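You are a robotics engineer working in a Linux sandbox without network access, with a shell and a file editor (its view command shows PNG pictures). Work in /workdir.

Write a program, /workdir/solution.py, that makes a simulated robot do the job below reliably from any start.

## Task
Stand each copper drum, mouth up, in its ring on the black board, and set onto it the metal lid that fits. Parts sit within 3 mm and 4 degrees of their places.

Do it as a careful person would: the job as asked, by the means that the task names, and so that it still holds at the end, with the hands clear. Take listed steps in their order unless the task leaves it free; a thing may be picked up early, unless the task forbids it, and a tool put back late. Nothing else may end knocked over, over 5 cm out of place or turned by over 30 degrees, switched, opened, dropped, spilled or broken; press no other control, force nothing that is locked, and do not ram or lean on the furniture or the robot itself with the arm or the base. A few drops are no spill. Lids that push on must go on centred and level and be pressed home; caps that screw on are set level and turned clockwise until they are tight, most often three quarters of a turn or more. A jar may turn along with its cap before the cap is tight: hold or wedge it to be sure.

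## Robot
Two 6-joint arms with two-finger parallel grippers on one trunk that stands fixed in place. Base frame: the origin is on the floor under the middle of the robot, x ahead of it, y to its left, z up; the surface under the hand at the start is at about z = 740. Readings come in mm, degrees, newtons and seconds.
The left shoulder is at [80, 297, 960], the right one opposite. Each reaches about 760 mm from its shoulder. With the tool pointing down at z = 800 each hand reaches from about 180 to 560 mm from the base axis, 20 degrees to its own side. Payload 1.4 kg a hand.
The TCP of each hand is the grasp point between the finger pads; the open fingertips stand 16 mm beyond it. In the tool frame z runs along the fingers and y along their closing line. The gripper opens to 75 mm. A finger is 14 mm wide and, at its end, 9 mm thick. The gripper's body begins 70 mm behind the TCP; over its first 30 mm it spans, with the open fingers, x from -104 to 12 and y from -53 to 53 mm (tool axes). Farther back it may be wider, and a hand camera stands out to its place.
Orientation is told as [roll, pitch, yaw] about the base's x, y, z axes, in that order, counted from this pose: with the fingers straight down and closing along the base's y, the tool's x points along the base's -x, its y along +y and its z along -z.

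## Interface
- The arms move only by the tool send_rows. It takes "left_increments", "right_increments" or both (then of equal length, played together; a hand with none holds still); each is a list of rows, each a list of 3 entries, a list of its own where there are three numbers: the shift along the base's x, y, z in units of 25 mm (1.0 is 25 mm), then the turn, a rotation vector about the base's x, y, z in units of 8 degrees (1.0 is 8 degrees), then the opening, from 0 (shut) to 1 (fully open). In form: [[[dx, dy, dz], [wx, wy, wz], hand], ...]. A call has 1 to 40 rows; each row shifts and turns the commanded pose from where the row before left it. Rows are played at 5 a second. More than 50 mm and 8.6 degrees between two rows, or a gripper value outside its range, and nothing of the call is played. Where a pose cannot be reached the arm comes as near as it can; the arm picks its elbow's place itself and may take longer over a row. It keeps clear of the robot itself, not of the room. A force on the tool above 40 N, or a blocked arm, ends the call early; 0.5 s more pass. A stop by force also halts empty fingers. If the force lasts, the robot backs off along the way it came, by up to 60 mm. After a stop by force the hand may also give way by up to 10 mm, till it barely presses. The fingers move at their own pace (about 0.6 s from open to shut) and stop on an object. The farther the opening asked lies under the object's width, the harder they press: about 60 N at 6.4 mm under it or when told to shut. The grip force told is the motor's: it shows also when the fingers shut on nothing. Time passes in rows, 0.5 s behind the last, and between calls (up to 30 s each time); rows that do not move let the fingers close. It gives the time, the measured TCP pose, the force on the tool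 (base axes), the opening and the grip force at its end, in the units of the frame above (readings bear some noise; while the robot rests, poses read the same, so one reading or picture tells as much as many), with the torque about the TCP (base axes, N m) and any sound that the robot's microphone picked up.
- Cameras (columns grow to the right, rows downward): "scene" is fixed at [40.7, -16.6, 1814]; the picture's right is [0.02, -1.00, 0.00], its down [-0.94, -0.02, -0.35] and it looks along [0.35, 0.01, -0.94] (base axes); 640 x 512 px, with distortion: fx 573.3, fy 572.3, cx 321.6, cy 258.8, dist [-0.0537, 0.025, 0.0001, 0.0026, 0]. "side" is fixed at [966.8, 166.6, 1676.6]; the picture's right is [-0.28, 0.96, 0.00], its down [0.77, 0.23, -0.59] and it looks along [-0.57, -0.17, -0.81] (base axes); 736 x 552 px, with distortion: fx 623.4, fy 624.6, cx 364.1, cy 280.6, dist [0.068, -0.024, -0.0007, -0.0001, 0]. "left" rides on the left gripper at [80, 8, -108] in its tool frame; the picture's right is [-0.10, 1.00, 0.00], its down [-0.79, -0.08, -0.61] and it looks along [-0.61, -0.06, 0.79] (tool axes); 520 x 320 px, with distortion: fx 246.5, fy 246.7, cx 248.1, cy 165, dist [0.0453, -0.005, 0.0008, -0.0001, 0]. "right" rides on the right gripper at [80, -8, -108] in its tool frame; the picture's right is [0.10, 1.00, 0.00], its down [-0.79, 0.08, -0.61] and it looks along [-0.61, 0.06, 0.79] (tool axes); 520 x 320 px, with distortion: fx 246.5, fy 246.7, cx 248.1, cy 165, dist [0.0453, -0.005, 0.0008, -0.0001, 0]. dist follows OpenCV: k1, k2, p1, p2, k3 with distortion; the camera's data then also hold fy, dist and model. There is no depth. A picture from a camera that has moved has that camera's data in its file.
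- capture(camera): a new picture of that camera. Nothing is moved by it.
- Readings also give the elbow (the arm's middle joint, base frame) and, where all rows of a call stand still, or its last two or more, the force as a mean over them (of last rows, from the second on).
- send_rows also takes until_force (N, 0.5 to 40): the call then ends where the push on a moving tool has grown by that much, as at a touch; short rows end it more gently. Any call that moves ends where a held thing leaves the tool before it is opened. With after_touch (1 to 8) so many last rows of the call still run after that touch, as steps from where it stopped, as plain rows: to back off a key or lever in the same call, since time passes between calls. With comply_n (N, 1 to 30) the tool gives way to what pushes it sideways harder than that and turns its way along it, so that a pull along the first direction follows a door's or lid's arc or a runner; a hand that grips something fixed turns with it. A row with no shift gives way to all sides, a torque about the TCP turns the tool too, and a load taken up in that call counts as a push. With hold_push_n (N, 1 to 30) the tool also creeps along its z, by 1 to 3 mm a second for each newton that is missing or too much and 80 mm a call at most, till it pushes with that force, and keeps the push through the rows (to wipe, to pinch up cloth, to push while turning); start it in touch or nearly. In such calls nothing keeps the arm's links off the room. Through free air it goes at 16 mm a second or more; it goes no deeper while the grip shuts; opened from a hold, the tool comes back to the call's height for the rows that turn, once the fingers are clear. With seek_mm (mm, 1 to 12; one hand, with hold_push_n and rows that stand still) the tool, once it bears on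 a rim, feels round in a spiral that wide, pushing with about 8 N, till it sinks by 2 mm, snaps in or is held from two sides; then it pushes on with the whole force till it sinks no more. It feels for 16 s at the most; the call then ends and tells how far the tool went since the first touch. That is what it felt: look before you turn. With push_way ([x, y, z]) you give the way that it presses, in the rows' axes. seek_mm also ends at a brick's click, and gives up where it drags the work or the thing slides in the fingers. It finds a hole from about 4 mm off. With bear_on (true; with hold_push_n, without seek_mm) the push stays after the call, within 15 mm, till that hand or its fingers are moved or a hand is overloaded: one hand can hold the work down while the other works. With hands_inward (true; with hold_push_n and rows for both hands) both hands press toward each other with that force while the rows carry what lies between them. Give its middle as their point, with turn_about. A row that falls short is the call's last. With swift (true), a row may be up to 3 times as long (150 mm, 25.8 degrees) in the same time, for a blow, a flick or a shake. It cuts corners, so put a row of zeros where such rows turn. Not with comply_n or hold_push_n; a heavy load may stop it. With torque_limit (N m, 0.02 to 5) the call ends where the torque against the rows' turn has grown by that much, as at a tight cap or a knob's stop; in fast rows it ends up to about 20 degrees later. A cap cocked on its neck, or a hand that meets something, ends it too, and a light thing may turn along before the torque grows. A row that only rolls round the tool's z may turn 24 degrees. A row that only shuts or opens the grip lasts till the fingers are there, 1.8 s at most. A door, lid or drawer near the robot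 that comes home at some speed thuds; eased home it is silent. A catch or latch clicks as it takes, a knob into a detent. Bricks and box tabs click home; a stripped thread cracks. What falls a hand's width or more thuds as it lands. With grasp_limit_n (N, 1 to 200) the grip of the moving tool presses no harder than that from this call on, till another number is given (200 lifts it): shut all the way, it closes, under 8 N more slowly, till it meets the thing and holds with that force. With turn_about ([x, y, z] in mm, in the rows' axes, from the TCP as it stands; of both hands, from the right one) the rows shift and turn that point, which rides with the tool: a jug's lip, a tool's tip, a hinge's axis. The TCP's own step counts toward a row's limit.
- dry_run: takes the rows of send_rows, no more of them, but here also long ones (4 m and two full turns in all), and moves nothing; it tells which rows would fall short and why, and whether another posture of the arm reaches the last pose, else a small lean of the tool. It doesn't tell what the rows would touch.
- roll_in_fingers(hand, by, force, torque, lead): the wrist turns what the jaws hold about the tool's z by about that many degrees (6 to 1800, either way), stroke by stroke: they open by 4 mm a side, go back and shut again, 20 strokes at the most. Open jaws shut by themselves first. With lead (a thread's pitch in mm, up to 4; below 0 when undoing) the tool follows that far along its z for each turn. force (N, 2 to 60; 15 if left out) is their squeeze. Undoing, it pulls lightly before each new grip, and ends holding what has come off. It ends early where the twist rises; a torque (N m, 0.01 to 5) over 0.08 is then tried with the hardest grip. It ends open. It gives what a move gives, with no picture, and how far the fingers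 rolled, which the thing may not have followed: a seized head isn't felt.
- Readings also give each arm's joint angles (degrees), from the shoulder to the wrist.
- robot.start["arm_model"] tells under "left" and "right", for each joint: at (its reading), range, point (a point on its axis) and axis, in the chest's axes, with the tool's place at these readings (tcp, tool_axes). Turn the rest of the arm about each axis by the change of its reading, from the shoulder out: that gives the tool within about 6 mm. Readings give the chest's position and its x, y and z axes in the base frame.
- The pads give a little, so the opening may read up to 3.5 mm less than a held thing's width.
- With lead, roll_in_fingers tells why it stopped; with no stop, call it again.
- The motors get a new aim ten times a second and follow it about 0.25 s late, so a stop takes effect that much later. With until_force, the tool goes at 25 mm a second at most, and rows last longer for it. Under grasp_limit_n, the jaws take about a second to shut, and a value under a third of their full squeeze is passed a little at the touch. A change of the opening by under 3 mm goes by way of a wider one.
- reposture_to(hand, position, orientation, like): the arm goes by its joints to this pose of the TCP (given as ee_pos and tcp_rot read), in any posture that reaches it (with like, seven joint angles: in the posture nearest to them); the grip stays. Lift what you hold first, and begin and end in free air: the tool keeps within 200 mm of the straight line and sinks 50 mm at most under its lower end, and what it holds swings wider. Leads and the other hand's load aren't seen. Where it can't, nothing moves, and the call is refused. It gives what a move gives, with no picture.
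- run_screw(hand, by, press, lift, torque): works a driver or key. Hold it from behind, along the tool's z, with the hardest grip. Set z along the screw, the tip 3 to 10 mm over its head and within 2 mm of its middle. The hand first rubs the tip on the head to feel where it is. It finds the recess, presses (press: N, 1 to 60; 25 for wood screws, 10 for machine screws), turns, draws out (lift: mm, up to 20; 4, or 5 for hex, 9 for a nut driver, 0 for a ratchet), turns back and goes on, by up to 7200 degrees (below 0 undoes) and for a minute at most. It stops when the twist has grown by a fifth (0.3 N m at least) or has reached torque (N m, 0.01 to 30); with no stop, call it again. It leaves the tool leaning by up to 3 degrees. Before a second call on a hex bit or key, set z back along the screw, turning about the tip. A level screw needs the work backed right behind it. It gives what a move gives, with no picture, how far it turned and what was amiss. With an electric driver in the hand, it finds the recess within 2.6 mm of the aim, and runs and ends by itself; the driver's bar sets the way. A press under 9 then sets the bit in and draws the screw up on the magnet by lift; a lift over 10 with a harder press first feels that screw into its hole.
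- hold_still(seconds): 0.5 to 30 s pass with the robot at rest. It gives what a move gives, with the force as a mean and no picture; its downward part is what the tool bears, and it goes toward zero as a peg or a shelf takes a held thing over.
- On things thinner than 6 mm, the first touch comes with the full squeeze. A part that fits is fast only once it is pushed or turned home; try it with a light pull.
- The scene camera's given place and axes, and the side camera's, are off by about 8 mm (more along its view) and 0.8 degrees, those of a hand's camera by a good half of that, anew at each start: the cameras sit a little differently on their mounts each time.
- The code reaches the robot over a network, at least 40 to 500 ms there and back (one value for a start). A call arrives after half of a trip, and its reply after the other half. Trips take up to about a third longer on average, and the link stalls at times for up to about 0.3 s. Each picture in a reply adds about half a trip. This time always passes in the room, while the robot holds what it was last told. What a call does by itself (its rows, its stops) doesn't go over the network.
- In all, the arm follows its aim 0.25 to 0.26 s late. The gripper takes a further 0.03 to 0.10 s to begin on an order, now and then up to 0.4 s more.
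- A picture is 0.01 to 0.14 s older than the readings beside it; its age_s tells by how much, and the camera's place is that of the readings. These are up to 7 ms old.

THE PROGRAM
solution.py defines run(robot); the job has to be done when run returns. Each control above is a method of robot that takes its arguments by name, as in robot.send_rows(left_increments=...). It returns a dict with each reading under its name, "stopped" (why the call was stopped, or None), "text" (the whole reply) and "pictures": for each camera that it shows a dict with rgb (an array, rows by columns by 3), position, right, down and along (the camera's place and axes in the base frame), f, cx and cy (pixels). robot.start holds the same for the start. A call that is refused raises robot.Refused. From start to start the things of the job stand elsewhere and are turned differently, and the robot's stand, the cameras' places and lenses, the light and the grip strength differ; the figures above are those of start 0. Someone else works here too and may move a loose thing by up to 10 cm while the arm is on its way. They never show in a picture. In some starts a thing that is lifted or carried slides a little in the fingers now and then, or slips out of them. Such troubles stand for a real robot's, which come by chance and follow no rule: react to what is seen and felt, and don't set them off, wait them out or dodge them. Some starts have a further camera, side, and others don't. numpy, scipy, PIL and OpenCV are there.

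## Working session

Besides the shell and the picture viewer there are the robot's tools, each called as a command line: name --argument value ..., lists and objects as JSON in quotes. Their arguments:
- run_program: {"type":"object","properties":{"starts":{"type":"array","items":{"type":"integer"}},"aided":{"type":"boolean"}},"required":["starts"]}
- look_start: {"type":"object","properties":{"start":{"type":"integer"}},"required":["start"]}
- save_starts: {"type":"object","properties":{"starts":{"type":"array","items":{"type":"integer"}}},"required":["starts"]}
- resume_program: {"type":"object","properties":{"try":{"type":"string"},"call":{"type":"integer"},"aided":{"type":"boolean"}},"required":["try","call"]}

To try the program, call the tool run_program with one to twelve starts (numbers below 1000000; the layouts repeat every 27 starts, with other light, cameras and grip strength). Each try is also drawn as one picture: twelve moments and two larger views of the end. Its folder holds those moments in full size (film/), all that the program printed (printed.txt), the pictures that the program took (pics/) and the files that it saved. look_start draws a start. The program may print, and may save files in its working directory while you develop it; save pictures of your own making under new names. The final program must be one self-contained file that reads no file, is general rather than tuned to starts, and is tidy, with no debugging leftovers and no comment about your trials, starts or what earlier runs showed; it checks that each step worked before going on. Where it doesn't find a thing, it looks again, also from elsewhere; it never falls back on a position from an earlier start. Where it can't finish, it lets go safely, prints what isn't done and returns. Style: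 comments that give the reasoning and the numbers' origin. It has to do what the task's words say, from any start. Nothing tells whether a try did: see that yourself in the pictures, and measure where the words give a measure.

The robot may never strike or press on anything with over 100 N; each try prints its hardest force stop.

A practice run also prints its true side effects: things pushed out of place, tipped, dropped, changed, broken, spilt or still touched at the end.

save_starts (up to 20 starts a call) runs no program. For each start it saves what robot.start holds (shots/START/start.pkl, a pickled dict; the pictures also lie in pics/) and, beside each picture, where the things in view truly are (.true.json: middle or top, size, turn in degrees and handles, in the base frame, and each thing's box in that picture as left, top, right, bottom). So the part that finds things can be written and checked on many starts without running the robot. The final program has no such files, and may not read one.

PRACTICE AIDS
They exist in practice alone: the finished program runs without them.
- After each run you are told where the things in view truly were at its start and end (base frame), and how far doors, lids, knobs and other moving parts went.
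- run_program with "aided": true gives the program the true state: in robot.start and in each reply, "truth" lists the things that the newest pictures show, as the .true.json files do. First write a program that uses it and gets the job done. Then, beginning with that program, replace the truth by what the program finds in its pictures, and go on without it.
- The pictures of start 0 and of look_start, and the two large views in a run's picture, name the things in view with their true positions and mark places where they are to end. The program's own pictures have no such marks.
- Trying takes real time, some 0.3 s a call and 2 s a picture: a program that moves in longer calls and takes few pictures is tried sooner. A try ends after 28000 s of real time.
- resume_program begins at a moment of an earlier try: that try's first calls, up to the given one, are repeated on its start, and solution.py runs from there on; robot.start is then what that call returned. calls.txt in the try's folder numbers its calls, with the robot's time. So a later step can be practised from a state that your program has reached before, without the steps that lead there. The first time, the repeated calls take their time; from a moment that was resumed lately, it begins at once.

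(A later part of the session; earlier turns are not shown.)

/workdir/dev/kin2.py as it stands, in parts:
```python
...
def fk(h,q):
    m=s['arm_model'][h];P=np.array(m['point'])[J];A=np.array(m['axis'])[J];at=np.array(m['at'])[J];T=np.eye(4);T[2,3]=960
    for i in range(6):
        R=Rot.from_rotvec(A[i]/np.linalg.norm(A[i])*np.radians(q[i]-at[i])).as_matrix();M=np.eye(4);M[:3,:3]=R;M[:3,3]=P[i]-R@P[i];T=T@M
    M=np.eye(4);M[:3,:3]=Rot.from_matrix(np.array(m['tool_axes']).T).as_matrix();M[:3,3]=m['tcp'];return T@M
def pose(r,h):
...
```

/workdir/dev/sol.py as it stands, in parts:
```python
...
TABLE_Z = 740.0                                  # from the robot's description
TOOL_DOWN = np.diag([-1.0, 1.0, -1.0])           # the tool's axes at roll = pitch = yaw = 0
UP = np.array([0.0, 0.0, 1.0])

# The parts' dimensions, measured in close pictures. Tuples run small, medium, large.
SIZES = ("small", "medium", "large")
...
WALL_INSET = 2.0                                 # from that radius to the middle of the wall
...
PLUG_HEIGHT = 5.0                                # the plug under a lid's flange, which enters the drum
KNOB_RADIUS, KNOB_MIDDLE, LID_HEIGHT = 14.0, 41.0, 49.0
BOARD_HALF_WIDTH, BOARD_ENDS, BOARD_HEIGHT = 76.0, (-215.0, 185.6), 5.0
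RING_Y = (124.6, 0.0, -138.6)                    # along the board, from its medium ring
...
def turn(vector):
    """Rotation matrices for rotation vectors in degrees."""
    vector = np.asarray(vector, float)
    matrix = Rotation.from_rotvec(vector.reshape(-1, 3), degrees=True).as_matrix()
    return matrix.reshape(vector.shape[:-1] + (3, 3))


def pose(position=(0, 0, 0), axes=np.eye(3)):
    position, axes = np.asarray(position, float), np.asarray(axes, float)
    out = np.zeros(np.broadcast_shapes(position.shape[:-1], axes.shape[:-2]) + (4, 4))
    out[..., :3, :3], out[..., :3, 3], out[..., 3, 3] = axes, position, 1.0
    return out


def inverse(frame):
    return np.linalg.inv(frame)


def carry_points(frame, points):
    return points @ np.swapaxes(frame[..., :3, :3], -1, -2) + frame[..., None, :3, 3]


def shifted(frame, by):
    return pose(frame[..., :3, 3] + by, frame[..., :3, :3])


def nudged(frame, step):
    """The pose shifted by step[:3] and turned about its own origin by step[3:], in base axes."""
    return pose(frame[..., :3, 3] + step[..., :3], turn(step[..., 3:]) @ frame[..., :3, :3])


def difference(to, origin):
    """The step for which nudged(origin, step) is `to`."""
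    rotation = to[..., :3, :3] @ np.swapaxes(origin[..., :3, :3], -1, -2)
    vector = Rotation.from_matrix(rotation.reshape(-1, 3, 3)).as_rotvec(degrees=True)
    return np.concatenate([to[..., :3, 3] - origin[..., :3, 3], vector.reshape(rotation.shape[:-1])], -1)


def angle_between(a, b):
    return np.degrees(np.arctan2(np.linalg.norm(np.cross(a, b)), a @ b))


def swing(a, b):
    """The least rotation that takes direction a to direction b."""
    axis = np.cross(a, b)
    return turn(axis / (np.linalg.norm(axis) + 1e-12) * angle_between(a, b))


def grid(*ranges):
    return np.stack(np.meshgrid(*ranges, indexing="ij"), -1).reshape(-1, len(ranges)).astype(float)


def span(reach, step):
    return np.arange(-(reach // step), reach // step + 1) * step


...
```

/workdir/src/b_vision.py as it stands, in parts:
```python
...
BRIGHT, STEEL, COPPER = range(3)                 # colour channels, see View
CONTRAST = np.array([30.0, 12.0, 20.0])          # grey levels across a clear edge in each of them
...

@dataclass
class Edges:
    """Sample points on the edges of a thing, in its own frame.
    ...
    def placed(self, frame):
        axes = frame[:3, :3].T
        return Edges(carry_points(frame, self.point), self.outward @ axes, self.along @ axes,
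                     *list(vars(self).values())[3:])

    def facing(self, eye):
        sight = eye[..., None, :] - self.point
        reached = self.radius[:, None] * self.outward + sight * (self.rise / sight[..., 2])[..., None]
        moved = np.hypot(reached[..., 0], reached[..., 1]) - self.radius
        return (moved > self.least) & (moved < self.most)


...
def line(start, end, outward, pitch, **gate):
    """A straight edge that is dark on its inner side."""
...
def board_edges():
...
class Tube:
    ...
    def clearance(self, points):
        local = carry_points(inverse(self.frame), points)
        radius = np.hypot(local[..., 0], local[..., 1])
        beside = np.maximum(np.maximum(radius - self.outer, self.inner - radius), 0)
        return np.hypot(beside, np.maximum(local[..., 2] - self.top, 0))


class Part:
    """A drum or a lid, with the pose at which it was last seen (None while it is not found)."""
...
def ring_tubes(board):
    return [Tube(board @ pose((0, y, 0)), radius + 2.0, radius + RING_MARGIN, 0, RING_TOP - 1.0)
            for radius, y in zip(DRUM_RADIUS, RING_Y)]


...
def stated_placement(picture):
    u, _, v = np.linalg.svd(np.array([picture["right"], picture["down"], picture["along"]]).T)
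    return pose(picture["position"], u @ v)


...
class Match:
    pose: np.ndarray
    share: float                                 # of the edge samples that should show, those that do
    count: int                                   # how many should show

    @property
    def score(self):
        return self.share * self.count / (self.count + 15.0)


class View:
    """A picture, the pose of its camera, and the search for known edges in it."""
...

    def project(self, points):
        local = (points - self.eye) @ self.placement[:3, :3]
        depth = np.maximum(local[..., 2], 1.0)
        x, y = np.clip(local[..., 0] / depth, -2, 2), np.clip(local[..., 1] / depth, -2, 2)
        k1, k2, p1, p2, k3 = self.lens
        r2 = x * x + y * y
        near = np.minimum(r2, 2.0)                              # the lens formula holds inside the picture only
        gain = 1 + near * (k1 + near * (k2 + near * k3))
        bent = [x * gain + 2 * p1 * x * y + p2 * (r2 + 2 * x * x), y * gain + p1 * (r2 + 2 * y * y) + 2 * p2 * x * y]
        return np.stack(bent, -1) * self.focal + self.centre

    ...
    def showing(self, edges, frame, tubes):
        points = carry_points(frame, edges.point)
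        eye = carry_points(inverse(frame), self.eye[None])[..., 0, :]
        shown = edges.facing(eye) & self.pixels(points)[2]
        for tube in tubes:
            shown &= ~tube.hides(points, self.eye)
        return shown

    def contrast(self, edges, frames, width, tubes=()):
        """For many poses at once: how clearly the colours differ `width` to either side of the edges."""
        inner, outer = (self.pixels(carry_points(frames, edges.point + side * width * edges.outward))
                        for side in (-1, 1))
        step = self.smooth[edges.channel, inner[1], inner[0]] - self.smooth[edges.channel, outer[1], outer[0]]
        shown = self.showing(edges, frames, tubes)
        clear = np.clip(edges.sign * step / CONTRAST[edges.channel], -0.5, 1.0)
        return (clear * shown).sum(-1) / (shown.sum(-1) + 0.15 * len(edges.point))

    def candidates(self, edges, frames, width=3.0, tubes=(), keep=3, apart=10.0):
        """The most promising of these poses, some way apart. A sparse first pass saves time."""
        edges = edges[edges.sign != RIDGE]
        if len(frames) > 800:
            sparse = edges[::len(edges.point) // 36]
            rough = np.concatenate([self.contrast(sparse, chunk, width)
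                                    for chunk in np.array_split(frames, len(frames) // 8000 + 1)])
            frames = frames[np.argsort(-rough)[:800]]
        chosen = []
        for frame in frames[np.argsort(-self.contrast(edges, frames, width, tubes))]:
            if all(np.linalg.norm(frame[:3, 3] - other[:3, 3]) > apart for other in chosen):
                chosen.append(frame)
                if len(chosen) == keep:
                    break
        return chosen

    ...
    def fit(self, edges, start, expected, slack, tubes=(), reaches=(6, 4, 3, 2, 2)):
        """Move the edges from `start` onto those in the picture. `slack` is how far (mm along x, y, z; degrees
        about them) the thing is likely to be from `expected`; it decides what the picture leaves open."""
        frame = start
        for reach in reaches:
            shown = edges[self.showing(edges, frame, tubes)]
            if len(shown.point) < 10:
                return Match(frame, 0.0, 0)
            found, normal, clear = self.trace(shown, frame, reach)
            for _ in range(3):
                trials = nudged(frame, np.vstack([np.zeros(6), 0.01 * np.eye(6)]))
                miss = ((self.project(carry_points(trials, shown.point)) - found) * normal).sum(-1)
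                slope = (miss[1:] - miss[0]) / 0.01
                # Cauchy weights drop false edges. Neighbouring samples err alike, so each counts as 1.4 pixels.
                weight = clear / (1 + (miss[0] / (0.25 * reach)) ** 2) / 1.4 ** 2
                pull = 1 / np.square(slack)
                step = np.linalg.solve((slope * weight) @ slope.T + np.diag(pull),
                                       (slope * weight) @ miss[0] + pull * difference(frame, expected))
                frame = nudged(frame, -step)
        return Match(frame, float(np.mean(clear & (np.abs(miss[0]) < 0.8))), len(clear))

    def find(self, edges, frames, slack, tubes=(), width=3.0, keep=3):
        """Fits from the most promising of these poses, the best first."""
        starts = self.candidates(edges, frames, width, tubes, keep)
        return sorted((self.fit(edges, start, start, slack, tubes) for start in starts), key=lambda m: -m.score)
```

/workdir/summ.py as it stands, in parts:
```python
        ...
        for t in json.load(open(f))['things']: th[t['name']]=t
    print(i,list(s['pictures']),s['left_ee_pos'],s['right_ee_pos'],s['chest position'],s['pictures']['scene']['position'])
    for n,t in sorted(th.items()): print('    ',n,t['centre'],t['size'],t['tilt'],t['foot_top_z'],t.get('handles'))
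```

View /workdir/pics/a.png

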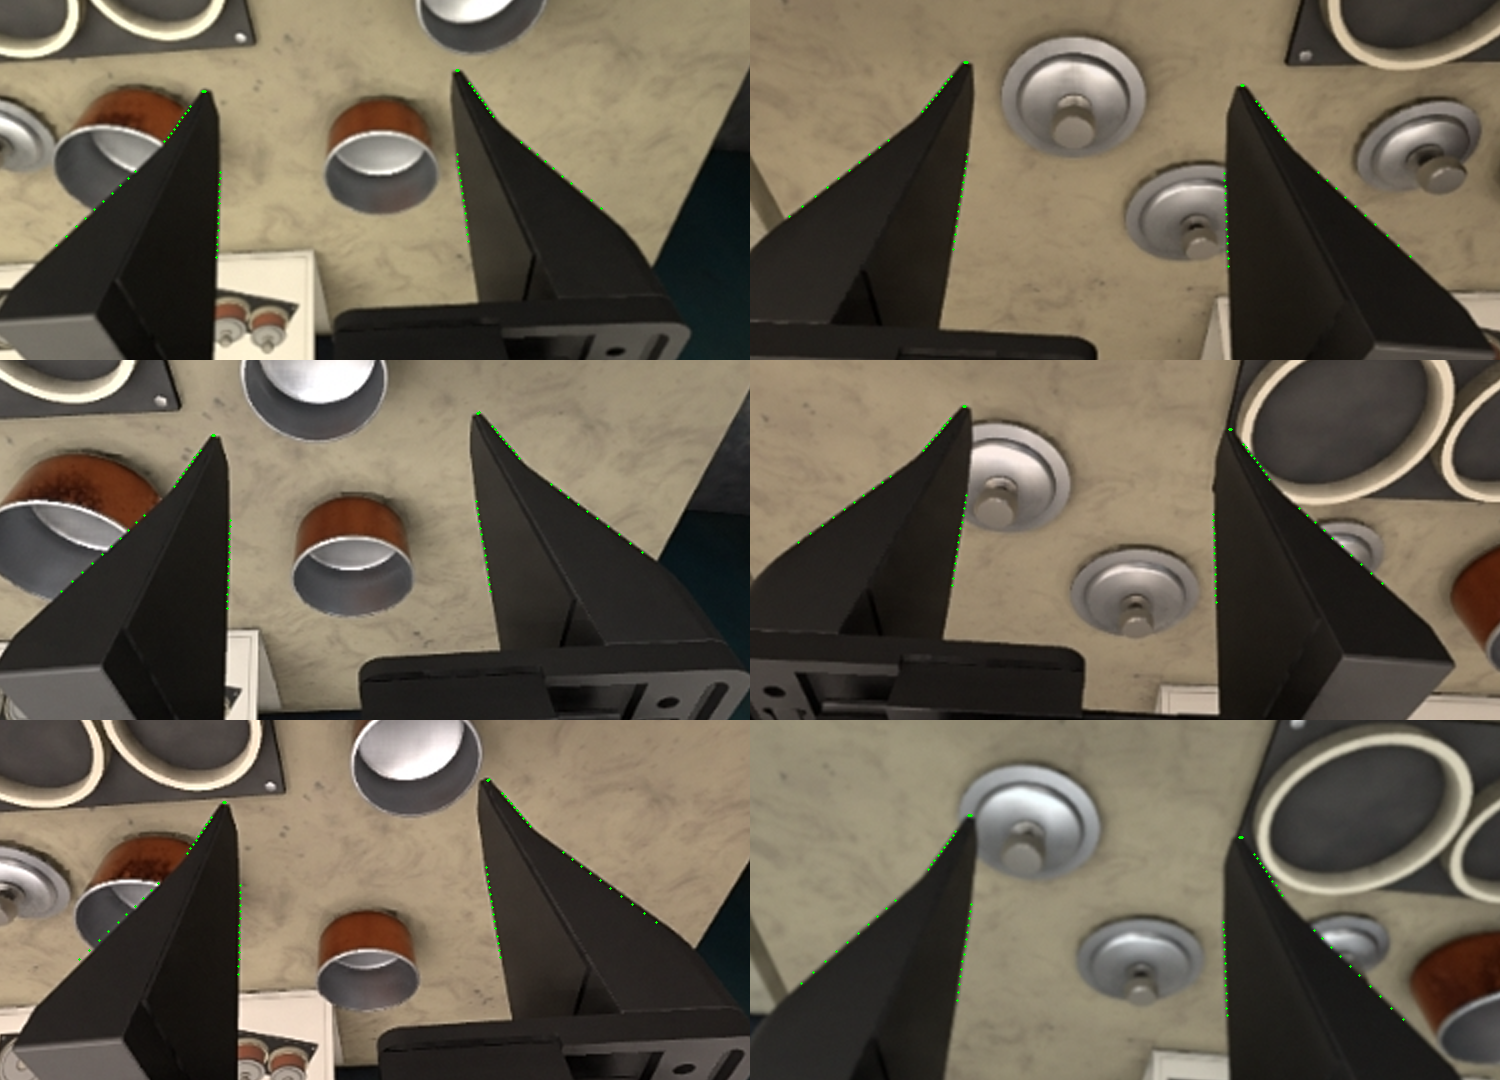

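```bash
cd /workdir; df -h . | tail -1; python3 - <<'E'
import re
f='src/b_vision.py';s=open(f).read()
s=s.replace('''@dataclass
class Tube:''','''def finger_edges(opening):
    """The fingers' outline as a hand camera sees it, in the tool's frame."""
    out = []
    for side in (-1, 1):
        def at(x, thickness, z):
            return x, side * (opening / 2 + thickness), z
        out += [line(at(7.2, 0.6, 13.8), at(7.2, 1.6, 13.8), (0, 0, 1), 0.25),
                line(at(7.2, 3.1, 7), at(7.2, 6.3, -11), (0, side, 0), 1.8),
                line(at(7.2, 9.7, -20), at(7.2, 20.1, -45), (0, side, 0), 2.0),
                line(at(-16.2, 0, 4), at(-31.6, 0, -20), (0, -side, 0), 2.5)]
    return sum(out[1:], out[0])


def finger_corners(opening, side):
    """Corners of a finger, a wedge that grows from its tip to the gripper's body, in the tool's frame."""
    corners = [(7, 0, 15), (7, 4, 15), (-6, 0, 14), (-6, 4, 14), (-16, 0, 4), (7, 0, -70), (7, 23, -50), (7, 25, -72),
               (-60, 0, -66), (-60, 20, -66)]
    return (np.array(corners) + [0, opening / 2, 0]) * [1, side, 1]


@dataclass
class Tube:''')
s=s.replace('''        return (moved > self.least) & (moved < self.most)''','''        return (moved > self.least) & (moved < self.most)''')
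s=s.replace('''    count: int                                   # how many should show

    @property
    def score(self):
        return self.share * self.count / (self.count + 15.0)
''','''    weakest: float                               # that share for the sort of edge that shows least
    count: int                                   # how many should show

    @property
    def score(self):
        """Near 1 for the thing itself. Another round thing matches one sort of edge, but not all."""
        return (0.65 * self.share + 0.35 * self.weakest) * self.count / (self.count + 10.0)
''')
s=s.replace('''        if len(frames) > 800:
            sparse = edges[::len(edges.point) // 36]
            rough = np.concatenate([self.contrast(sparse, chunk, width)
                                    for chunk in np.array_split(frames, len(frames) // 8000 + 1)])
            frames = frames[np.argsort(-rough)[:800]]
''','''        always = edges[edges.facing(carry_points(inverse(frames[len(frames) // 2]), self.eye[None])[0])]
        for samples, survivors in ((12, 2500), (40, 250)):
            if len(frames) > survivors:
                sparse = always[np.linspace(0, len(always.point) - 1, samples).astype(int)]
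                frames = frames[np.argsort(-self.contrast(sparse, frames, width).sum(-1))[:survivors]]
        shown = self.showing(edges, frames, tubes)
        merit = (self.contrast(edges, frames, width) * shown).sum(-1) / (shown.sum(-1) + 0.15 * len(edges.point))
''')
s=s.replace("frames[np.argsort(-self.contrast(edges, frames, width, tubes))]","frames[np.argsort(-merit)]")
s=s.replace("A sparse first pass saves time.","Sparse first passes save time.")
s=s.replace("def contrast(self, edges, frames, width, tubes=()):","def contrast(self, edges, frames, width):")
s=s.replace('''        shown = self.showing(edges, frames, tubes)
        clear = np.clip(edges.sign * step / CONTRAST[edges.channel], -0.5, 1.0)
        return (clear * shown).sum(-1) / (shown.sum(-1) + 0.15 * len(edges.point))
''','''        return np.clip(edges.sign * step / CONTRAST[edges.channel], -0.5, 1.0) * inner[2]
''')
s=s.replace("return Match(frame, 0.0, 0)","return Match(frame, 0.0, 0.0, 0)")
s=s.replace('''        return Match(frame, float(np.mean(clear & (np.abs(miss[0]) < 0.8))), len(clear))
''','''        hit, sort = clear & (np.abs(miss[0]) < 0.9), 3 * shown.channel + shown.sign
        shares = [hit[sort == one].mean() for one in np.unique(sort) if (sort == one).sum() >= 10]
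        return Match(frame, hit.mean(), min(shares, default=0.0), len(hit))
''')
s=s.replace('''width=3.0, keep=3):
        """Fits''','''width=3.0, keep=3, apart=10.0):
        """Fits''').replace("self.candidates(edges, frames, width, tubes, keep)","self.candidates(edges, frames, width, tubes, keep, apart)")
s=s.replace("def candidates(self, edges, frames, width=3.0, tubes=(), keep=3, apart=10.0):","def candidates(self, edges, frames, width, tubes, keep, apart):")
s=s.replace('''    def project(self, points):''','''    def blank(self, outline):
        """Leave out the convex patch round these points, with 4 pixels to spare."""
        hull = cv2.convexHull(np.rint(self.project(outline)).astype(np.int32))
        cv2.fillConvexPoly(self.free, hull, 0)
        cv2.polylines(self.free, [hull], True, 0, 8)

    def project(self, points):''')
open(f,'w').write(s)
E
cat > src/c_arm.py <<'E'

# ---------------------------------------------------------------- the arms

FULL_OPENING = 75.0
SHOULDER, UPPER_ARM, ELBOW, WRIST_PITCH, WRIST_SWAY, WRIST_ROLL = range(6)
STRAIGHT_ELBOW = 28.0                            # the arm is straight at 14; closer than this it steers badly
FRICTION_LAG = np.array([0.2, 0.6, 0.5, 0.45, 0.3, 0.25])       # how far each joint trails a slow move, measured
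ZERO_ERROR = np.array([1.5, 1.5, 1.5, 3.0, 3.0, 4.0])           # likely size of each joint's zero error


class Trouble(Exception):
    """A step did not work; the job takes stock and tries again."""


class Chain:
    """An arm's six joints, from the robot's own description of it."""

    def __init__(self, start, side):
        model = start["arm_model"][side]
        used = [index for index, axis in enumerate(model["axis"]) if np.any(axis)]
        chest = pose(start["chest position"], np.array(start["chest axes"]).T)
        self.rest = np.array(model["at"])[used]
        self.low, self.high = np.array(model["range"])[used].T
        self.points = carry_points(chest, np.array(model["point"])[used])
        axes = np.array(model["axis"])[used] @ chest[:3, :3].T
        self.axes = axes / np.linalg.norm(axes, axis=1, keepdims=True)
        self.tool = chest @ pose(model["tcp"], Rotation.from_matrix(np.array(model["tool_axes"]).T).as_matrix())
        self.foot = self.points[SHOULDER, :2]

    def links(self, joints):
        frames = [np.eye(4)]
        for index, (axis, point) in enumerate(zip(self.axes, self.points)):
            rotation = turn((joints[..., index] - self.rest[index])[..., None] * axis)
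            frames.append(frames[-1] @ pose(point - rotation @ point, rotation))
        return frames[1:]

    def forward(self, joints):
        return self.links(joints)[-1] @ self.tool

    def bearing(self, position):
        offset = position[..., :2] - self.foot
        return np.degrees(np.arctan2(offset[..., 1], offset[..., 0]))

    def solve(self, goal, seed=None):
        """Joint angles for tool poses, by damped Newton steps, and how far (mm) they fall short."""
        if seed is None:
            seed = np.broadcast_to([0.0, 35.0, 80.0, 55.0, 90.0, 0.0], goal.shape[:-2] + (6,)).copy()
            away = self.bearing(goal[..., :3, 3]) - self.bearing(self.points[WRIST_PITCH])
            seed[..., SHOULDER] = self.rest[SHOULDER] + away * self.axes[SHOULDER, 2]
        joints = np.broadcast_to(seed, goal.shape[:-2] + (6,)).copy()
        scale = np.array([1, 1, 1, 4.0, 4.0, 4.0])              # a degree counts as 4 mm, the wrist's length
        for _ in range(16):
            links = self.links(joints)
            tool = links[-1] @ self.tool
            miss = difference(goal, tool) * scale
            if np.abs(miss).max() < 0.01:
                break
            columns = []
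            for link, axis, point in zip(links, self.axes, self.points):
                axis, point = link[..., :3, :3] @ axis, link[..., :3, :3] @ point + link[..., :3, 3]
                columns.append(np.concatenate([np.radians(np.cross(axis, tool[..., :3, 3] - point)), axis], -1))
            slope = np.stack(columns, -2) * scale
            step = np.linalg.solve(slope @ np.swapaxes(slope, -1, -2) + 0.01 * np.eye(6), slope @ miss[..., None])[..., 0]
            joints += step / np.maximum(1, np.abs(step).max(-1, keepdims=True) / 35.0)
            joints[..., ELBOW] = np.maximum(joints[..., ELBOW], 17.0)    # never fold the elbow downward
        joints[..., WRIST_ROLL] = (joints[..., WRIST_ROLL] + 180) % 360 - 180
        return joints, np.linalg.norm(miss, axis=-1)


class Arm:
    """One arm with its hand and camera. Poses are true ones, as far as the calibration knows them."""

    def __init__(self, robot, side):
        self.robot, self.side = robot, side
        self.chain = Chain(robot.start, side)
        self.zero = np.zeros(6)                  # true joint angles less the read ones
        self.tint = None
        self.joints = None
        self.read(robot.hold_still(seconds=0.5))
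        self.stated_mount = inverse(self.chain.forward(self.joints)) @ stated_placement(self.picture())
        self.mount = self.stated_mount
        self.aim = self.joints.copy()            # the joint angles of the commanded pose
        self.heading = np.zeros(6)               # the side of its friction band that each joint rests on, -1 to 1
        self.opening = self.width

    @property
    def tool(self):
        return self.chain.forward(self.joints + self.zero)

    def read(self, reply):
        axes = Rotation.from_euler("xyz", reply[f"{self.side}_tcp_rot"], degrees=True).as_matrix() @ TOOL_DOWN
        self.joints = self.chain.solve(pose(reply[f"{self.side}_ee_pos"], axes), self.joints)[0]
        self.width = reply[f"{self.side}_gripper_width"]

    def picture(self):
        picture = self.robot.capture(camera=self.side)["pictures"][self.side]
        return picture

    def look(self):
        picture = self.picture()
        self.joints = self.chain.solve(stated_placement(picture) @ inverse(self.stated_mount), self.joints)[0]
        return self.view_of(picture, self.joints)

    def view_of(self, picture, joints):
        tool = self.chain.forward(joints + self.zero)
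        view = View(picture, tool @ self.mount, self.tint)
        for side in (-1, 1):
            view.blank(carry_points(tool, finger_corners(self.width, side)))
        view.blank(carry_points(tool, grid([-40, 10], [-60, 60], [-64, -80])))      # the gripper's body
        return view

    def find_mount(self, pictures):
        """Shift the camera on its mount until the fingers lie where its pictures show them."""
        # The fingers are dark in every picture, and what lies behind them is bright in some.
        brightest = np.max([picture["rgb"] for picture in pictures], 0)
        view = View({**pictures[0], "rgb": brightest}, self.stated_mount, np.ones(3))
        shifts = pose(grid(*[span(15, 1.5)] * 3))               # three times the mounts' stated error
        match = view.find(finger_edges(self.width), shifts, [8, 8, 8, 0.01, 0.01, 0.01], width=1.5, keep=8, apart=3.0)[0]
        if match.share > 0.6:
            self.mount = inverse(match.pose) @ self.stated_mount
        return match

    def strain(self, goal):
        """How awkward tool poses are for the arm: 0 is easy, infinite is out of reach."""
        joints, short = self.chain.solve(goal)
        read = joints - self.zero
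        room = np.minimum(read - self.chain.low, self.chain.high - read)
        room[..., ELBOW] = np.minimum(room[..., ELBOW], read[..., ELBOW] - STRAIGHT_ELBOW + 3.0)
        cost = (np.maximum(0, 15.0 - room) ** 2).sum(-1) / 20.0
        return np.where((short < 0.5) & (room.min(-1) > 3.0), cost, np.inf)

    def within_reach(self, goal):
        """The pose, or else the same place with the fingers pointing a little farther out."""
        outward = turn(self.chain.bearing(goal[:3, 3]) * UP)[:, 0]
        leans = np.outer(np.arange(0, 46, 3), np.cross(outward, UP))
        options = nudged(goal, np.hstack([0 * leans, leans]))
        reachable = np.isfinite(self.strain(options))
        if not reachable.any():
            raise Trouble(f"the {self.side} arm cannot reach {goal[:3, 3].round()}")
        return options[reachable.argmax()]

    def route(self, goal, straight, start=None):
        """True joint angles along the way: a straight line, or a sweep of the joints that keeps its height."""
        start = self.joints + self.zero if start is None else start
        end, short = self.chain.solve(goal, start if straight else None)
        if short > 3.0:
            raise Trouble(f"the {self.side} arm cannot reach {goal[:3, 3].round()}")
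        share = np.linspace(0, 1, 25)[:, None]
        joints = start + share * (end - start)
        frames = self.chain.forward(joints)
        chord = frames[0, :3, 3] + share * (frames[-1, :3, 3] - frames[0, :3, 3])
        held = slice(0, 3) if straight else slice(2, 3)
        frames[:, held, 3] = chord[:, held]
        return self.chain.solve(frames, joints)[0]

    def move(self, goal, stride=30.0, straight=True):
        """Go to a tool pose at up to `stride` mm a row, leading each joint by its friction lag."""
        way = self.route(goal, straight) - self.zero
        frames = self.chain.forward(way)
        steps = difference(frames[1:], frames[:-1])
        effort = np.maximum(np.linalg.norm(steps[:, :3], axis=1) / stride, np.linalg.norm(steps[:, 3:], axis=1) / 6.0)
        done = np.concatenate([[0], np.cumsum(effort + 1e-6)])
        count = int(np.ceil(1.3 * done[-1]))
        share = np.arange(1, count + 1) / count
        share = 0.5 * share + 0.25 * (1 - np.cos(np.pi * share))            # ease in and out
        way = np.stack([np.interp(share * done[-1], done, joint) for joint in way.T], 1)
        # What the aim leads by beyond friction is the load; it is kept. A joint that reverses crosses its whole band.
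        load = np.clip(self.aim - self.joints - FRICTION_LAG * self.heading, -3.0, 3.0)
        aims = []
        for before, after in zip([self.joints, *way], way):
            self.heading = np.clip(self.heading + (after - before) / 0.1, -1, 1)
            aims.append(after + load + FRICTION_LAG * self.heading)
        self.play(np.array(aims + aims[-1:]))

    def play(self, aims):
        frames = self.chain.forward(np.vstack([self.aim, aims]))
        rows = []
        for step in difference(frames[1:], frames[:-1]):
            parts = int(max(np.linalg.norm(step[:3]) / 49.0, np.linalg.norm(step[3:]) / 8.4)) + 1   # a row's limits
            rows += [[list(step[:3] / parts / 25.0), list(step[3:] / parts / 8.0),
                      min(1.0, self.opening / FULL_OPENING)]] * parts
        for first in range(0, len(rows), 40):
            reply = self.robot.send_rows(**{f"{self.side}_increments": rows[first:first + 40]})
            self.read(reply)
            if reply["stopped"]:
                self.aim, self.heading = self.joints.copy(), np.zeros(6)
                raise Trouble(f"the {self.side} arm was stopped: {reply['stopped']}")
        self.aim = aims[-1]

    def settle(self, goal, stride=10.0, within=1.5):
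        """Move, then make up for what friction and load left over."""
        for _ in range(3):
            self.move(goal, stride)
            if np.linalg.norm(self.tool[:3, 3] - goal[:3, 3]) < within:
                break

    def grip(self, opening):
        self.opening = opening
        self.play(np.array([self.aim] * 2))

    def rise_to(self, height, stride=20.0):
        tool = self.tool
        if tool[2, 3] < height - 5.0:
            self.move(self.within_reach(shifted(tool, (height - tool[2, 3]) * UP)), stride)

    def looking_from(self, bearing, distance, height, yaw=None, lean=0.0):
        """The tool pose at this bearing and distance from the shoulder; with no yaw, turned along the arm."""
        position = np.append(self.chain.foot, height) + distance * turn(bearing * UP)[:, 0]
        return pose(position, turn((bearing if yaw is None else yaw) * UP) @ turn([0, -lean, 0]) @ TOOL_DOWN)

E
cat > src/d_job.py <<'E'

# ---------------------------------------------------------------- choosing grasps

GRIP_DEPTH = 10.0                                # of the TCP under a drum's rim: the pads lie wholly on the wall
WALL_OPENING, KNOB_OPENING = 30.0, 56.0          # 13 mm of play at either side of a wall or a knob
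APPROACH = 60.0                                  # a part is first looked at from this far back along the fingers
CLEAR_HEIGHT = TABLE_Z + 165.0                   # a TCP here has its fingertips 30 mm over the tallest lidded drum
LEANS = (0, 8, -8, 14, -14, 20, -20, 25, 30, 35, 40, 45, 50)    # of the fingers, about their closing line
EASY_LEAN = 20                                   # leaning more, the camera sees too little of the seat
PLINTH_FRONT, PLINTH_HALF_WIDTH = 195.0, 420.0   # the plate that carries the arms, with 25 mm to spare


@dataclass
class Plan:
    arm: Arm
    grasp: np.ndarray                            # the tool's pose in the part's frame
    pick_yaw: float                              # how the part's frame is turned when taken ...
    put_yaw: float                               # ... and when set down; the parts are round, so any will do
    cost: float


def spun(frame, yaw):
    """The pose of a round thing, turned about its own axis to this yaw."""
    return pose(frame[:3, 3], swing(UP, frame[:3, 2]) @ turn(np.asarray(yaw, float)[..., None] * UP))


def working_opening(part):
    return WALL_OPENING if part.is_drum else KNOB_OPENING


def grasps(part, leans):
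    """Tool poses in the part's frame, with their leans. The fingers close level, across the wall or the knob."""
    if part.is_drum:
        spots = [(0, side * (part.radius - WALL_INSET), part.height - GRIP_DEPTH) for side in (-1, 1)]
    else:
        spots = [(0, 0, KNOB_MIDDLE)]
    return [(pose(spot, turn([0, -lean, 0]) @ TOOL_DOWN), lean) for lean in leans for spot in spots]


def crowding(tools, opening, tubes):
    """The cost of having a hand at these poses among other things; infinite where it would touch one."""
    fingers = [(x, side * (opening / 2 + thickness), z) for side in (-1, 1)
               for x, thickness, z in ((0, 9, 16), (7, 9, 0), (-15, 9, 0), (7, 14, -30), (-35, 14, -30), (7, 24, -55))]
    body = grid([-104, -46, 12], [-53, 0, 53], [-70])
    camera = grid([65, 105], [-28, 0, 28], [-88, -128])         # a box round the camera's stated place
    points = carry_points(tools, np.vstack([fingers, body, camera]))
    room = points[..., 2] - TABLE_Z
    for tube in tubes:
        room = np.minimum(room, tube.clearance(points))
    on_plinth = (points[..., 0] < PLINTH_FRONT) & (np.abs(points[..., 1]) < PLINTH_HALF_WIDTH) & (points[..., 2] < 930)
    room = np.where(on_plinth, 0, room).min(-1)
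    return np.where(room > 2.0, np.maximum(0, 16.0 - room) ** 2 / 8.0, np.inf)


# ---------------------------------------------------------------- the job

FOUND = 0.62                                     # the least score of a true match; false ones stay under it
ON_TABLE = np.array([10, 10, 8, 1.5, 1.5, 1])    # slack of a thing on the table in a fixed camera's picture
CLOSE_UP = np.array([6, 6, 4, 1.2, 1.2, 1])      # slack of a thing before a calibrated hand camera
IN_HAND = np.array([4, 4, 4, 4, 4, 1])           # slack of a held thing: it may have slid or tipped in the fingers


class Job:
    def __init__(self, robot):
        self.robot = robot
        self.arms = [Arm(robot, side) for side in ("left", "right")]
        self.cameras = [name for name in ("scene", "side") if name in robot.start["pictures"]]
        self.corrections = {}                    # of the fixed cameras' stated poses
        self.drums = [Part("drum", size) for size in range(3)]
        self.lids = [Part("lid", size) for size in range(3)]
        self.parts = self.drums + self.lids
        self.board, self.board_edges = None, board_edges()
        self.held = None                         # (arm, part, the part's pose in the tool's frame)

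    # ---- what is where

    def seat(self, part):
        """Where a part belongs, in the board's frame. A lid follows its drum as that really stands."""
        if part.is_drum:
            return pose((0, RING_Y[part.size], BOARD_HEIGHT))
        drum = self.drums[part.size]
        return inverse(self.board) @ drum.pose @ pose((0, 0, drum.height - PLUG_HEIGHT))

    def tubes(self, without=None):
        return ring_tubes(self.board) + [tube for part in self.parts if part is not without for tube in part.tubes()]

    def obstacles(self, part):
        """The other things as solids, but for a drum that the part itself lies in."""
        def holds(tube):
            return np.linalg.norm(tube.frame[:2, 3] - part.pose[:2, 3]) < tube.inner
        return [tube if holds(tube) else Tube(tube.frame, 0, tube.outer, tube.foot, tube.top) for tube in self.tubes(part)]

    def fixed_views(self):
        pictures = {name: self.robot.capture(camera=name)["pictures"][name] for name in self.cameras}
        return {name: View(picture, self.corrections.get(name, np.eye(4)) @ stated_placement(picture))
                for name, picture in pictures.items()}

    def park(self, arm):
        """Draw the arm back to its own side, out of the fixed cameras' way."""
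        goal = arm.looking_from(72.0 * np.sign(arm.chain.foot[1]), 250.0, 1000.0)
        if np.linalg.norm(goal[:3, 3] - arm.tool[:3, 3]) > 40.0:
            arm.rise_to(CLEAR_HEIGHT)
            arm.opening = FULL_OPENING
            arm.move(goal, 42.0, straight=False)

    def travel(self, arm, goal, height, stride=42.0):
        """Go up to the height, across at no less, and down to the goal."""
        arm.rise_to(height)
        above = arm.within_reach(shifted(goal, max(0.0, height - goal[2, 3]) * UP))
        arm.move(above, stride, straight=False)
        if not np.allclose(above, goal):
            arm.move(goal, 20.0)

    def get_bearings(self):
        """Find the board, calibrate both arms on it, and bring the fixed cameras into the same frame."""
        for arm in self.arms:
            self.park(arm)
        spots = grid(np.arange(230, 620, 6), np.arange(-480, 400, 6), span(12, 4))
        frames = pose(np.c_[spots[:, :2], np.full(len(spots), TABLE_Z)], turn(spots[:, 2:] * UP))
        seen = {name: view.find(self.board_edges, frames, [20, 20, 10, 0.8, 0.8, 5], width=4.0)[0]
                for name, view in self.fixed_views().items()}
        best = max(seen.values(), key=lambda match: match.score)
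        if best.score < 0.4:
            raise Trouble("the board is not to be seen")
        rough = np.array([*best.pose[:2, 3], difference(best.pose, np.eye(4))[5]])
        self.board = pose((*rough[:2], TABLE_Z), turn(rough[2] * UP))
        sightings = [(index, *sighting) for index, arm in enumerate(self.arms) for sighting in self.sight_board(arm)]

        def misfit(unknown):
            board, zeros = pose((*unknown[:2], TABLE_Z), turn(unknown[2] * UP)), unknown[3:].reshape(2, 6)
            # Weights: the fixed camera's stated error, and about 2 mm and 0.4 degrees of play in an arm.
            terms = [(unknown[:3] - rough) / [14, 14, 1], (zeros / ZERO_ERROR).ravel()]
            for index, joints, from_camera in sightings:
                arm = self.arms[index]
                seen_at = arm.chain.forward(joints + zeros[index]) @ arm.mount @ from_camera
                terms.append(difference(seen_at, board) / [2, 2, 2, 0.4, 0.4, 0.4])
            return np.concatenate(terms)

        solved = least_squares(misfit, np.r_[rough, np.zeros(12)], loss="soft_l1", f_scale=2.0).x
        self.board = pose((*solved[:2], TABLE_Z), turn(solved[2] * UP))
        for arm, zero in zip(self.arms, solved[3:].reshape(2, 6)):
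            arm.zero = zero
        self.corrections = {name: self.board @ inverse(match.pose) for name, match in seen.items() if match.score > 0.4}
        note("calibrated", solved, misfit(solved)[15:].reshape(-1, 6).std(0), {k: round(m.score, 2) for k, m in seen.items()})

    def sight_board(self, arm):
        """Joint angles and the board's pose in the camera's frame, from unlike postures."""
        target = self.board[:3, 3] - [30.0, 0, 0]               # from there the board shows above the fingers
        bearing = arm.chain.bearing(target)
        distance = np.linalg.norm(target[:2] - arm.chain.foot)
        inward = -np.sign(arm.chain.foot[1])
        stations = [(bearing - 12 * inward, min(distance, 330), 1010, 25 * inward, 0),
                    (bearing, min(distance, 400), 965, 0, -6),
                    (bearing + 4 * inward, min(distance - 40, 440), 930, bearing - 10 * inward, 12),
                    (bearing - 4 * inward, min(distance + 30, 430), CLEAR_HEIGHT, -15 * inward, 0)]
        shots = []
        for way, far, height, yaw, lean in stations:
            arm.move(arm.within_reach(arm.looking_from(way, max(far, 235.0), height, yaw, lean)), 42.0, straight=False)
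            picture = arm.picture()
            shots.append((picture, arm.chain.solve(stated_placement(picture) @ inverse(arm.stated_mount), arm.joints)[0]))
        self.park(arm)
        fingers = arm.find_mount([picture for picture, _ in shots])
        arm.tint = arm.view_of(*shots[0]).tint
        note(arm.side, "mount", fingers.pose[:3, 3], fingers.share, arm.tint)
        sightings = []
        for picture, joints in shots:
            view = arm.view_of(picture, joints)
            # Uncalibrated, the camera may point 9 degrees amiss: try the board turned about the camera.
            turns = pose(view.eye, turn(grid(span(9, 1), span(9, 1), span(9, 1.5)))) @ pose(-view.eye)
            starts = view.candidates(self.board_edges, turns @ self.board, 4.0, (), 6, 8.0)
            match = max((view.fit(self.board_edges, start, start, [25, 25, 25, 4, 4, 4], ring_tubes(start), (12, 9, 6, 4, 3, 2, 2))
                         for start in starts), key=lambda m: m.score)
            note("  board", round(match.score, 2), match.count, difference(match.pose, self.board))
            if match.score > FOUND:
                sightings.append((joints, inverse(view.placement) @ match.pose))
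        if not sightings:
            raise Trouble(f"the {arm.side} hand's camera does not find the board")
        return sightings

    def survey(self):
        """With the arms parked, confirm or find every part in the fixed cameras."""
        views = [view for name, view in self.fixed_views().items() if name in self.corrections]
        table = pose(grid(np.arange(220, 780, 4), np.arange(-800, 600, 4), [TABLE_Z]))
        missing = []
        for part in self.lids + self.drums:
            if part.is_drum and part.seated and self.lids[part.size].seated:
                continue                                        # hidden under its lid, which stands for both
            if part.pose is not None:
                match = max((view.fit(part.edges, part.pose, part.pose, ON_TABLE, self.tubes(part)) for view in views),
                            key=lambda m: m.score)
                note("  confirm", part.name, round(match.score, 2), difference(match.pose, part.pose))
                if match.score > FOUND:
                    continue
            missing.append(part)
        for part in missing:
            part.pose, part.seated = None, False
        offers = []
        for view in views:
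            for part in missing:
                offers += [(match, part) for match in view.find(part.edges, table, ON_TABLE, self.tubes(), keep=4)]
            self.accept(offers)
            missing = [part for part in missing if part.pose is None]

    def accept(self, offers):
        """Give the parts their best matches; no two can stand in one place."""
        for match, part in sorted(offers, key=lambda offer: -offer[0].score):
            taken = any(other.pose is not None and np.linalg.norm(other.pose[:3, 3] - match.pose[:3, 3]) < 40.0
                        for other in self.parts)
            if part.pose is None and match.score > FOUND and not taken:
                part.pose = pose((*match.pose[:2, 3], TABLE_Z))
                note("  found", part.name, round(match.score, 2), match.pose[:3, 3])

    # ---- planning

    def plan(self, part, start, end, leans, on_board):
        """The easiest way to take a part from one pose to another in one grasp, or None."""
        options = grasps(part, leans)
        frames, yaws = np.array([grasp for grasp, _ in options]), np.arange(-180, 180, 10.0)
        tubes, best = self.obstacles(part), None
        lean_cost = np.array([lean ** 2 / 40.0 for _, lean in options])
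        for arm in self.arms:
            costs = []
            for place in (start, end):
                tools = spun(place, yaws)[None] @ frames[:, None]
                cost = crowding(tools, working_opening(part), tubes) + arm.strain(tools)
                cost += 0.5 * arm.strain(shifted(tools, 35.0 * UP))
                cost += (((yaws - arm.chain.bearing(place[:3, 3]) + 180) % 360 - 180) / 70.0) ** 2
                costs.append(cost)
            if on_board:
                # The camera sees widest to its sides: turned square to the board, it sees the other rings.
                costs[1] += (np.maximum(0, np.abs(yaws) - 10) / 12.0) ** 2
            total = costs[0].min(1) + costs[1].min(1) + lean_cost
            index = total.argmin()
            if np.isfinite(total[index]) and (best is None or total[index] < best.cost):
                best = Plan(arm, frames[index], yaws[costs[0][index].argmin()], yaws[costs[1][index].argmin()], total[index])
        return best

    def plan_via_table(self, part, seat, leans):
        """A first leg to a free spot on the table from which the part can be seated easily, and that spot."""
        spots = grid(np.arange(320, 560, 20), np.arange(-560, 460, 20), [TABLE_Z])
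        local = carry_points(inverse(self.board), spots)
        off_board = np.hypot(np.maximum(np.abs(local[:, 0]) - BOARD_HALF_WIDTH, 0),
                             np.maximum(np.abs(local[:, 1] - np.mean(BOARD_ENDS)) - np.ptp(BOARD_ENDS) / 2, 0))
        room = np.min([off_board] + [tube.clearance(spots) for tube in self.obstacles(part)], 0) - part.radius
        spots = spots[(room > 15.0) & (local[:, 0] > 0) & (local[:, 0] < 250.0)]
        placer = min(self.arms, key=lambda arm: np.linalg.norm(seat[:2, 3] - arm.chain.foot))
        taker = min(self.arms, key=lambda arm: np.linalg.norm(part.pose[:2, 3] - arm.chain.foot))
        rim = part.radius if part.is_drum else 0.0
        far = [np.linalg.norm(spots[:, :2] - arm.chain.foot, axis=1) for arm in (placer, taker)]
        awkward = (np.maximum(0, far[0] - rim - 440) + 0.5 * np.maximum(0, far[1] - 560)
                   + 0.1 * np.linalg.norm(spots - part.pose[:3, 3], axis=1))
        tried = []
        for spot in spots[np.argsort(awkward)]:
            if len(tried) < 5 and all(np.linalg.norm(spot - other) > 45.0 for other in tried):
                tried.append(spot)
                onward = self.plan(part, pose(spot), seat, leans, True)
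                first = onward and self.plan(part, part.pose, pose(spot), LEANS, False)
                if first:
                    return first, pose(spot)
        return None, None

    # ---- handling

    def see(self, view, part, around, reach, slack, step=3.0):
        """The best match of a part within `reach` of a pose."""
        frames = shifted(around, grid(span(reach, step), span(reach, step), [-5, 0, 5]))
        return view.find(part.edges, frames, slack, self.tubes(part), keep=3, apart=5.0)[0]

    def pick(self, part, plan):
        """Take the part and lift it a little. Returns its pose where it stood, as this arm reckons it."""
        arm, start = plan.arm, spun(part.pose, plan.pick_yaw)
        arm.opening = FULL_OPENING
        self.travel(arm, start @ plan.grasp @ pose((0, 0, -APPROACH)), CLEAR_HEIGHT)
        for back in (28.0, 0.0, 0.0, 0.0, None):
            view = arm.look()
            match = self.see(view, part, start, 15.0, CLOSE_UP)
            note("  see", part.name, round(match.score, 2), round(match.share, 2), match.count, difference(match.pose, start))
            if match.share < 0.55:
                part.pose = None
                raise Trouble(f"the {part.name} is no longer where it was")
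            start = spun(match.pose, plan.pick_yaw)
            miss = (inverse(start @ plan.grasp) @ arm.tool)[:3, 3]
            note("  miss", miss)
            if np.all(np.abs(miss) < (2.5, 2.5, 3.0)) or back is None:
                break
            arm.opening = working_opening(part)
            arm.settle(start @ plan.grasp @ pose((0, 0, -back)), within=2.0)
        if np.abs(miss).max() > 6.0:
            raise Trouble(f"the hand does not get into place at the {part.name}")
        arm.grip(0.0)
        note("  shut", arm.width)
        self.held = (arm, part, inverse(arm.tool) @ start)
        arm.move(shifted(arm.tool, 30.0 * UP), 10.0)
        self.check_hold(arm.look())
        return start

    def check_hold(self, view):
        """Measure the held part anew and return its pose; it may have slid in the fingers, or out of them."""
        arm, part, in_hand = self.held
        expected, tubes = arm.tool @ in_hand, self.tubes(part)
        match = view.fit(part.edges, expected, expected, IN_HAND, tubes)
        if match.score < 0.75:
            steps = grid(span(9, 3), span(9, 3), span(9, 3), span(12, 6), span(12, 6), [0])
            moves = nudged(arm.tool, steps) @ in_hand
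            match = max([match] + view.find(part.edges, moves, IN_HAND, tubes, keep=4, apart=3.0), key=lambda m: m.score)
        note("  held", round(match.score, 2), round(match.share, 2), match.count, arm.width, difference(match.pose, expected), "tcp in part", (inverse(match.pose) @ arm.tool)[:3, 3])
        if match.share < 0.5 or (not part.is_drum and arm.width < KNOB_RADIUS / 2):
            raise Trouble(f"the {part.name} is not in the hand")
        self.held = (arm, part, inverse(arm.tool) @ match.pose)
        return match.pose

    def see_board(self, view, around, part, part_pose):
        """The board's pose as this view has it, from its own edges and those of the parts seated on it."""
        for slack, reaches in ((CLOSE_UP, (8, 6, 4)), (CLOSE_UP, (3, 2, 2))):
            shift = around @ inverse(self.board)
            others = [other for other in self.parts if other is not part and other.pose is not None]
            solids = {other: other.tubes(shift @ other.pose) for other in others}
            common = ring_tubes(around) + part.tubes(part_pose)
            edges = self.board_edges[view.showing(self.board_edges, around, common + sum(solids.values(), []))]
            for other in others:
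                if other.seated:
                    tubes = common + sum((solids[one] for one in others if one is not other), [])
                    own = other.edges[(other.edges.channel != COPPER) & view.showing(other.edges, shift @ other.pose, tubes)]
                    edges += own.placed(inverse(self.board) @ other.pose)
            if len(edges.point) < 25:
                raise Trouble("too little of the board is in view")
            if reaches[0] > 3:
                around = view.candidates(edges, shifted(around, grid(span(10, 2), span(10, 2), span(6, 3))), 3.0, (), 1, 0)[0]
            match = view.fit(edges, around, pose(around[:3, 3], self.board[:3, :3]), slack, reaches=reaches)
            around = match.pose
        note("  board", round(match.share, 2), match.count, difference(match.pose, self.board))
        if match.share < 0.5:
            raise Trouble("the board is not clear in the hand's picture")
        return match.pose

    def carry(self, end, hover):
        """Bring the held part to `hover` over a pose, passing 25 mm over whatever stands near its way."""
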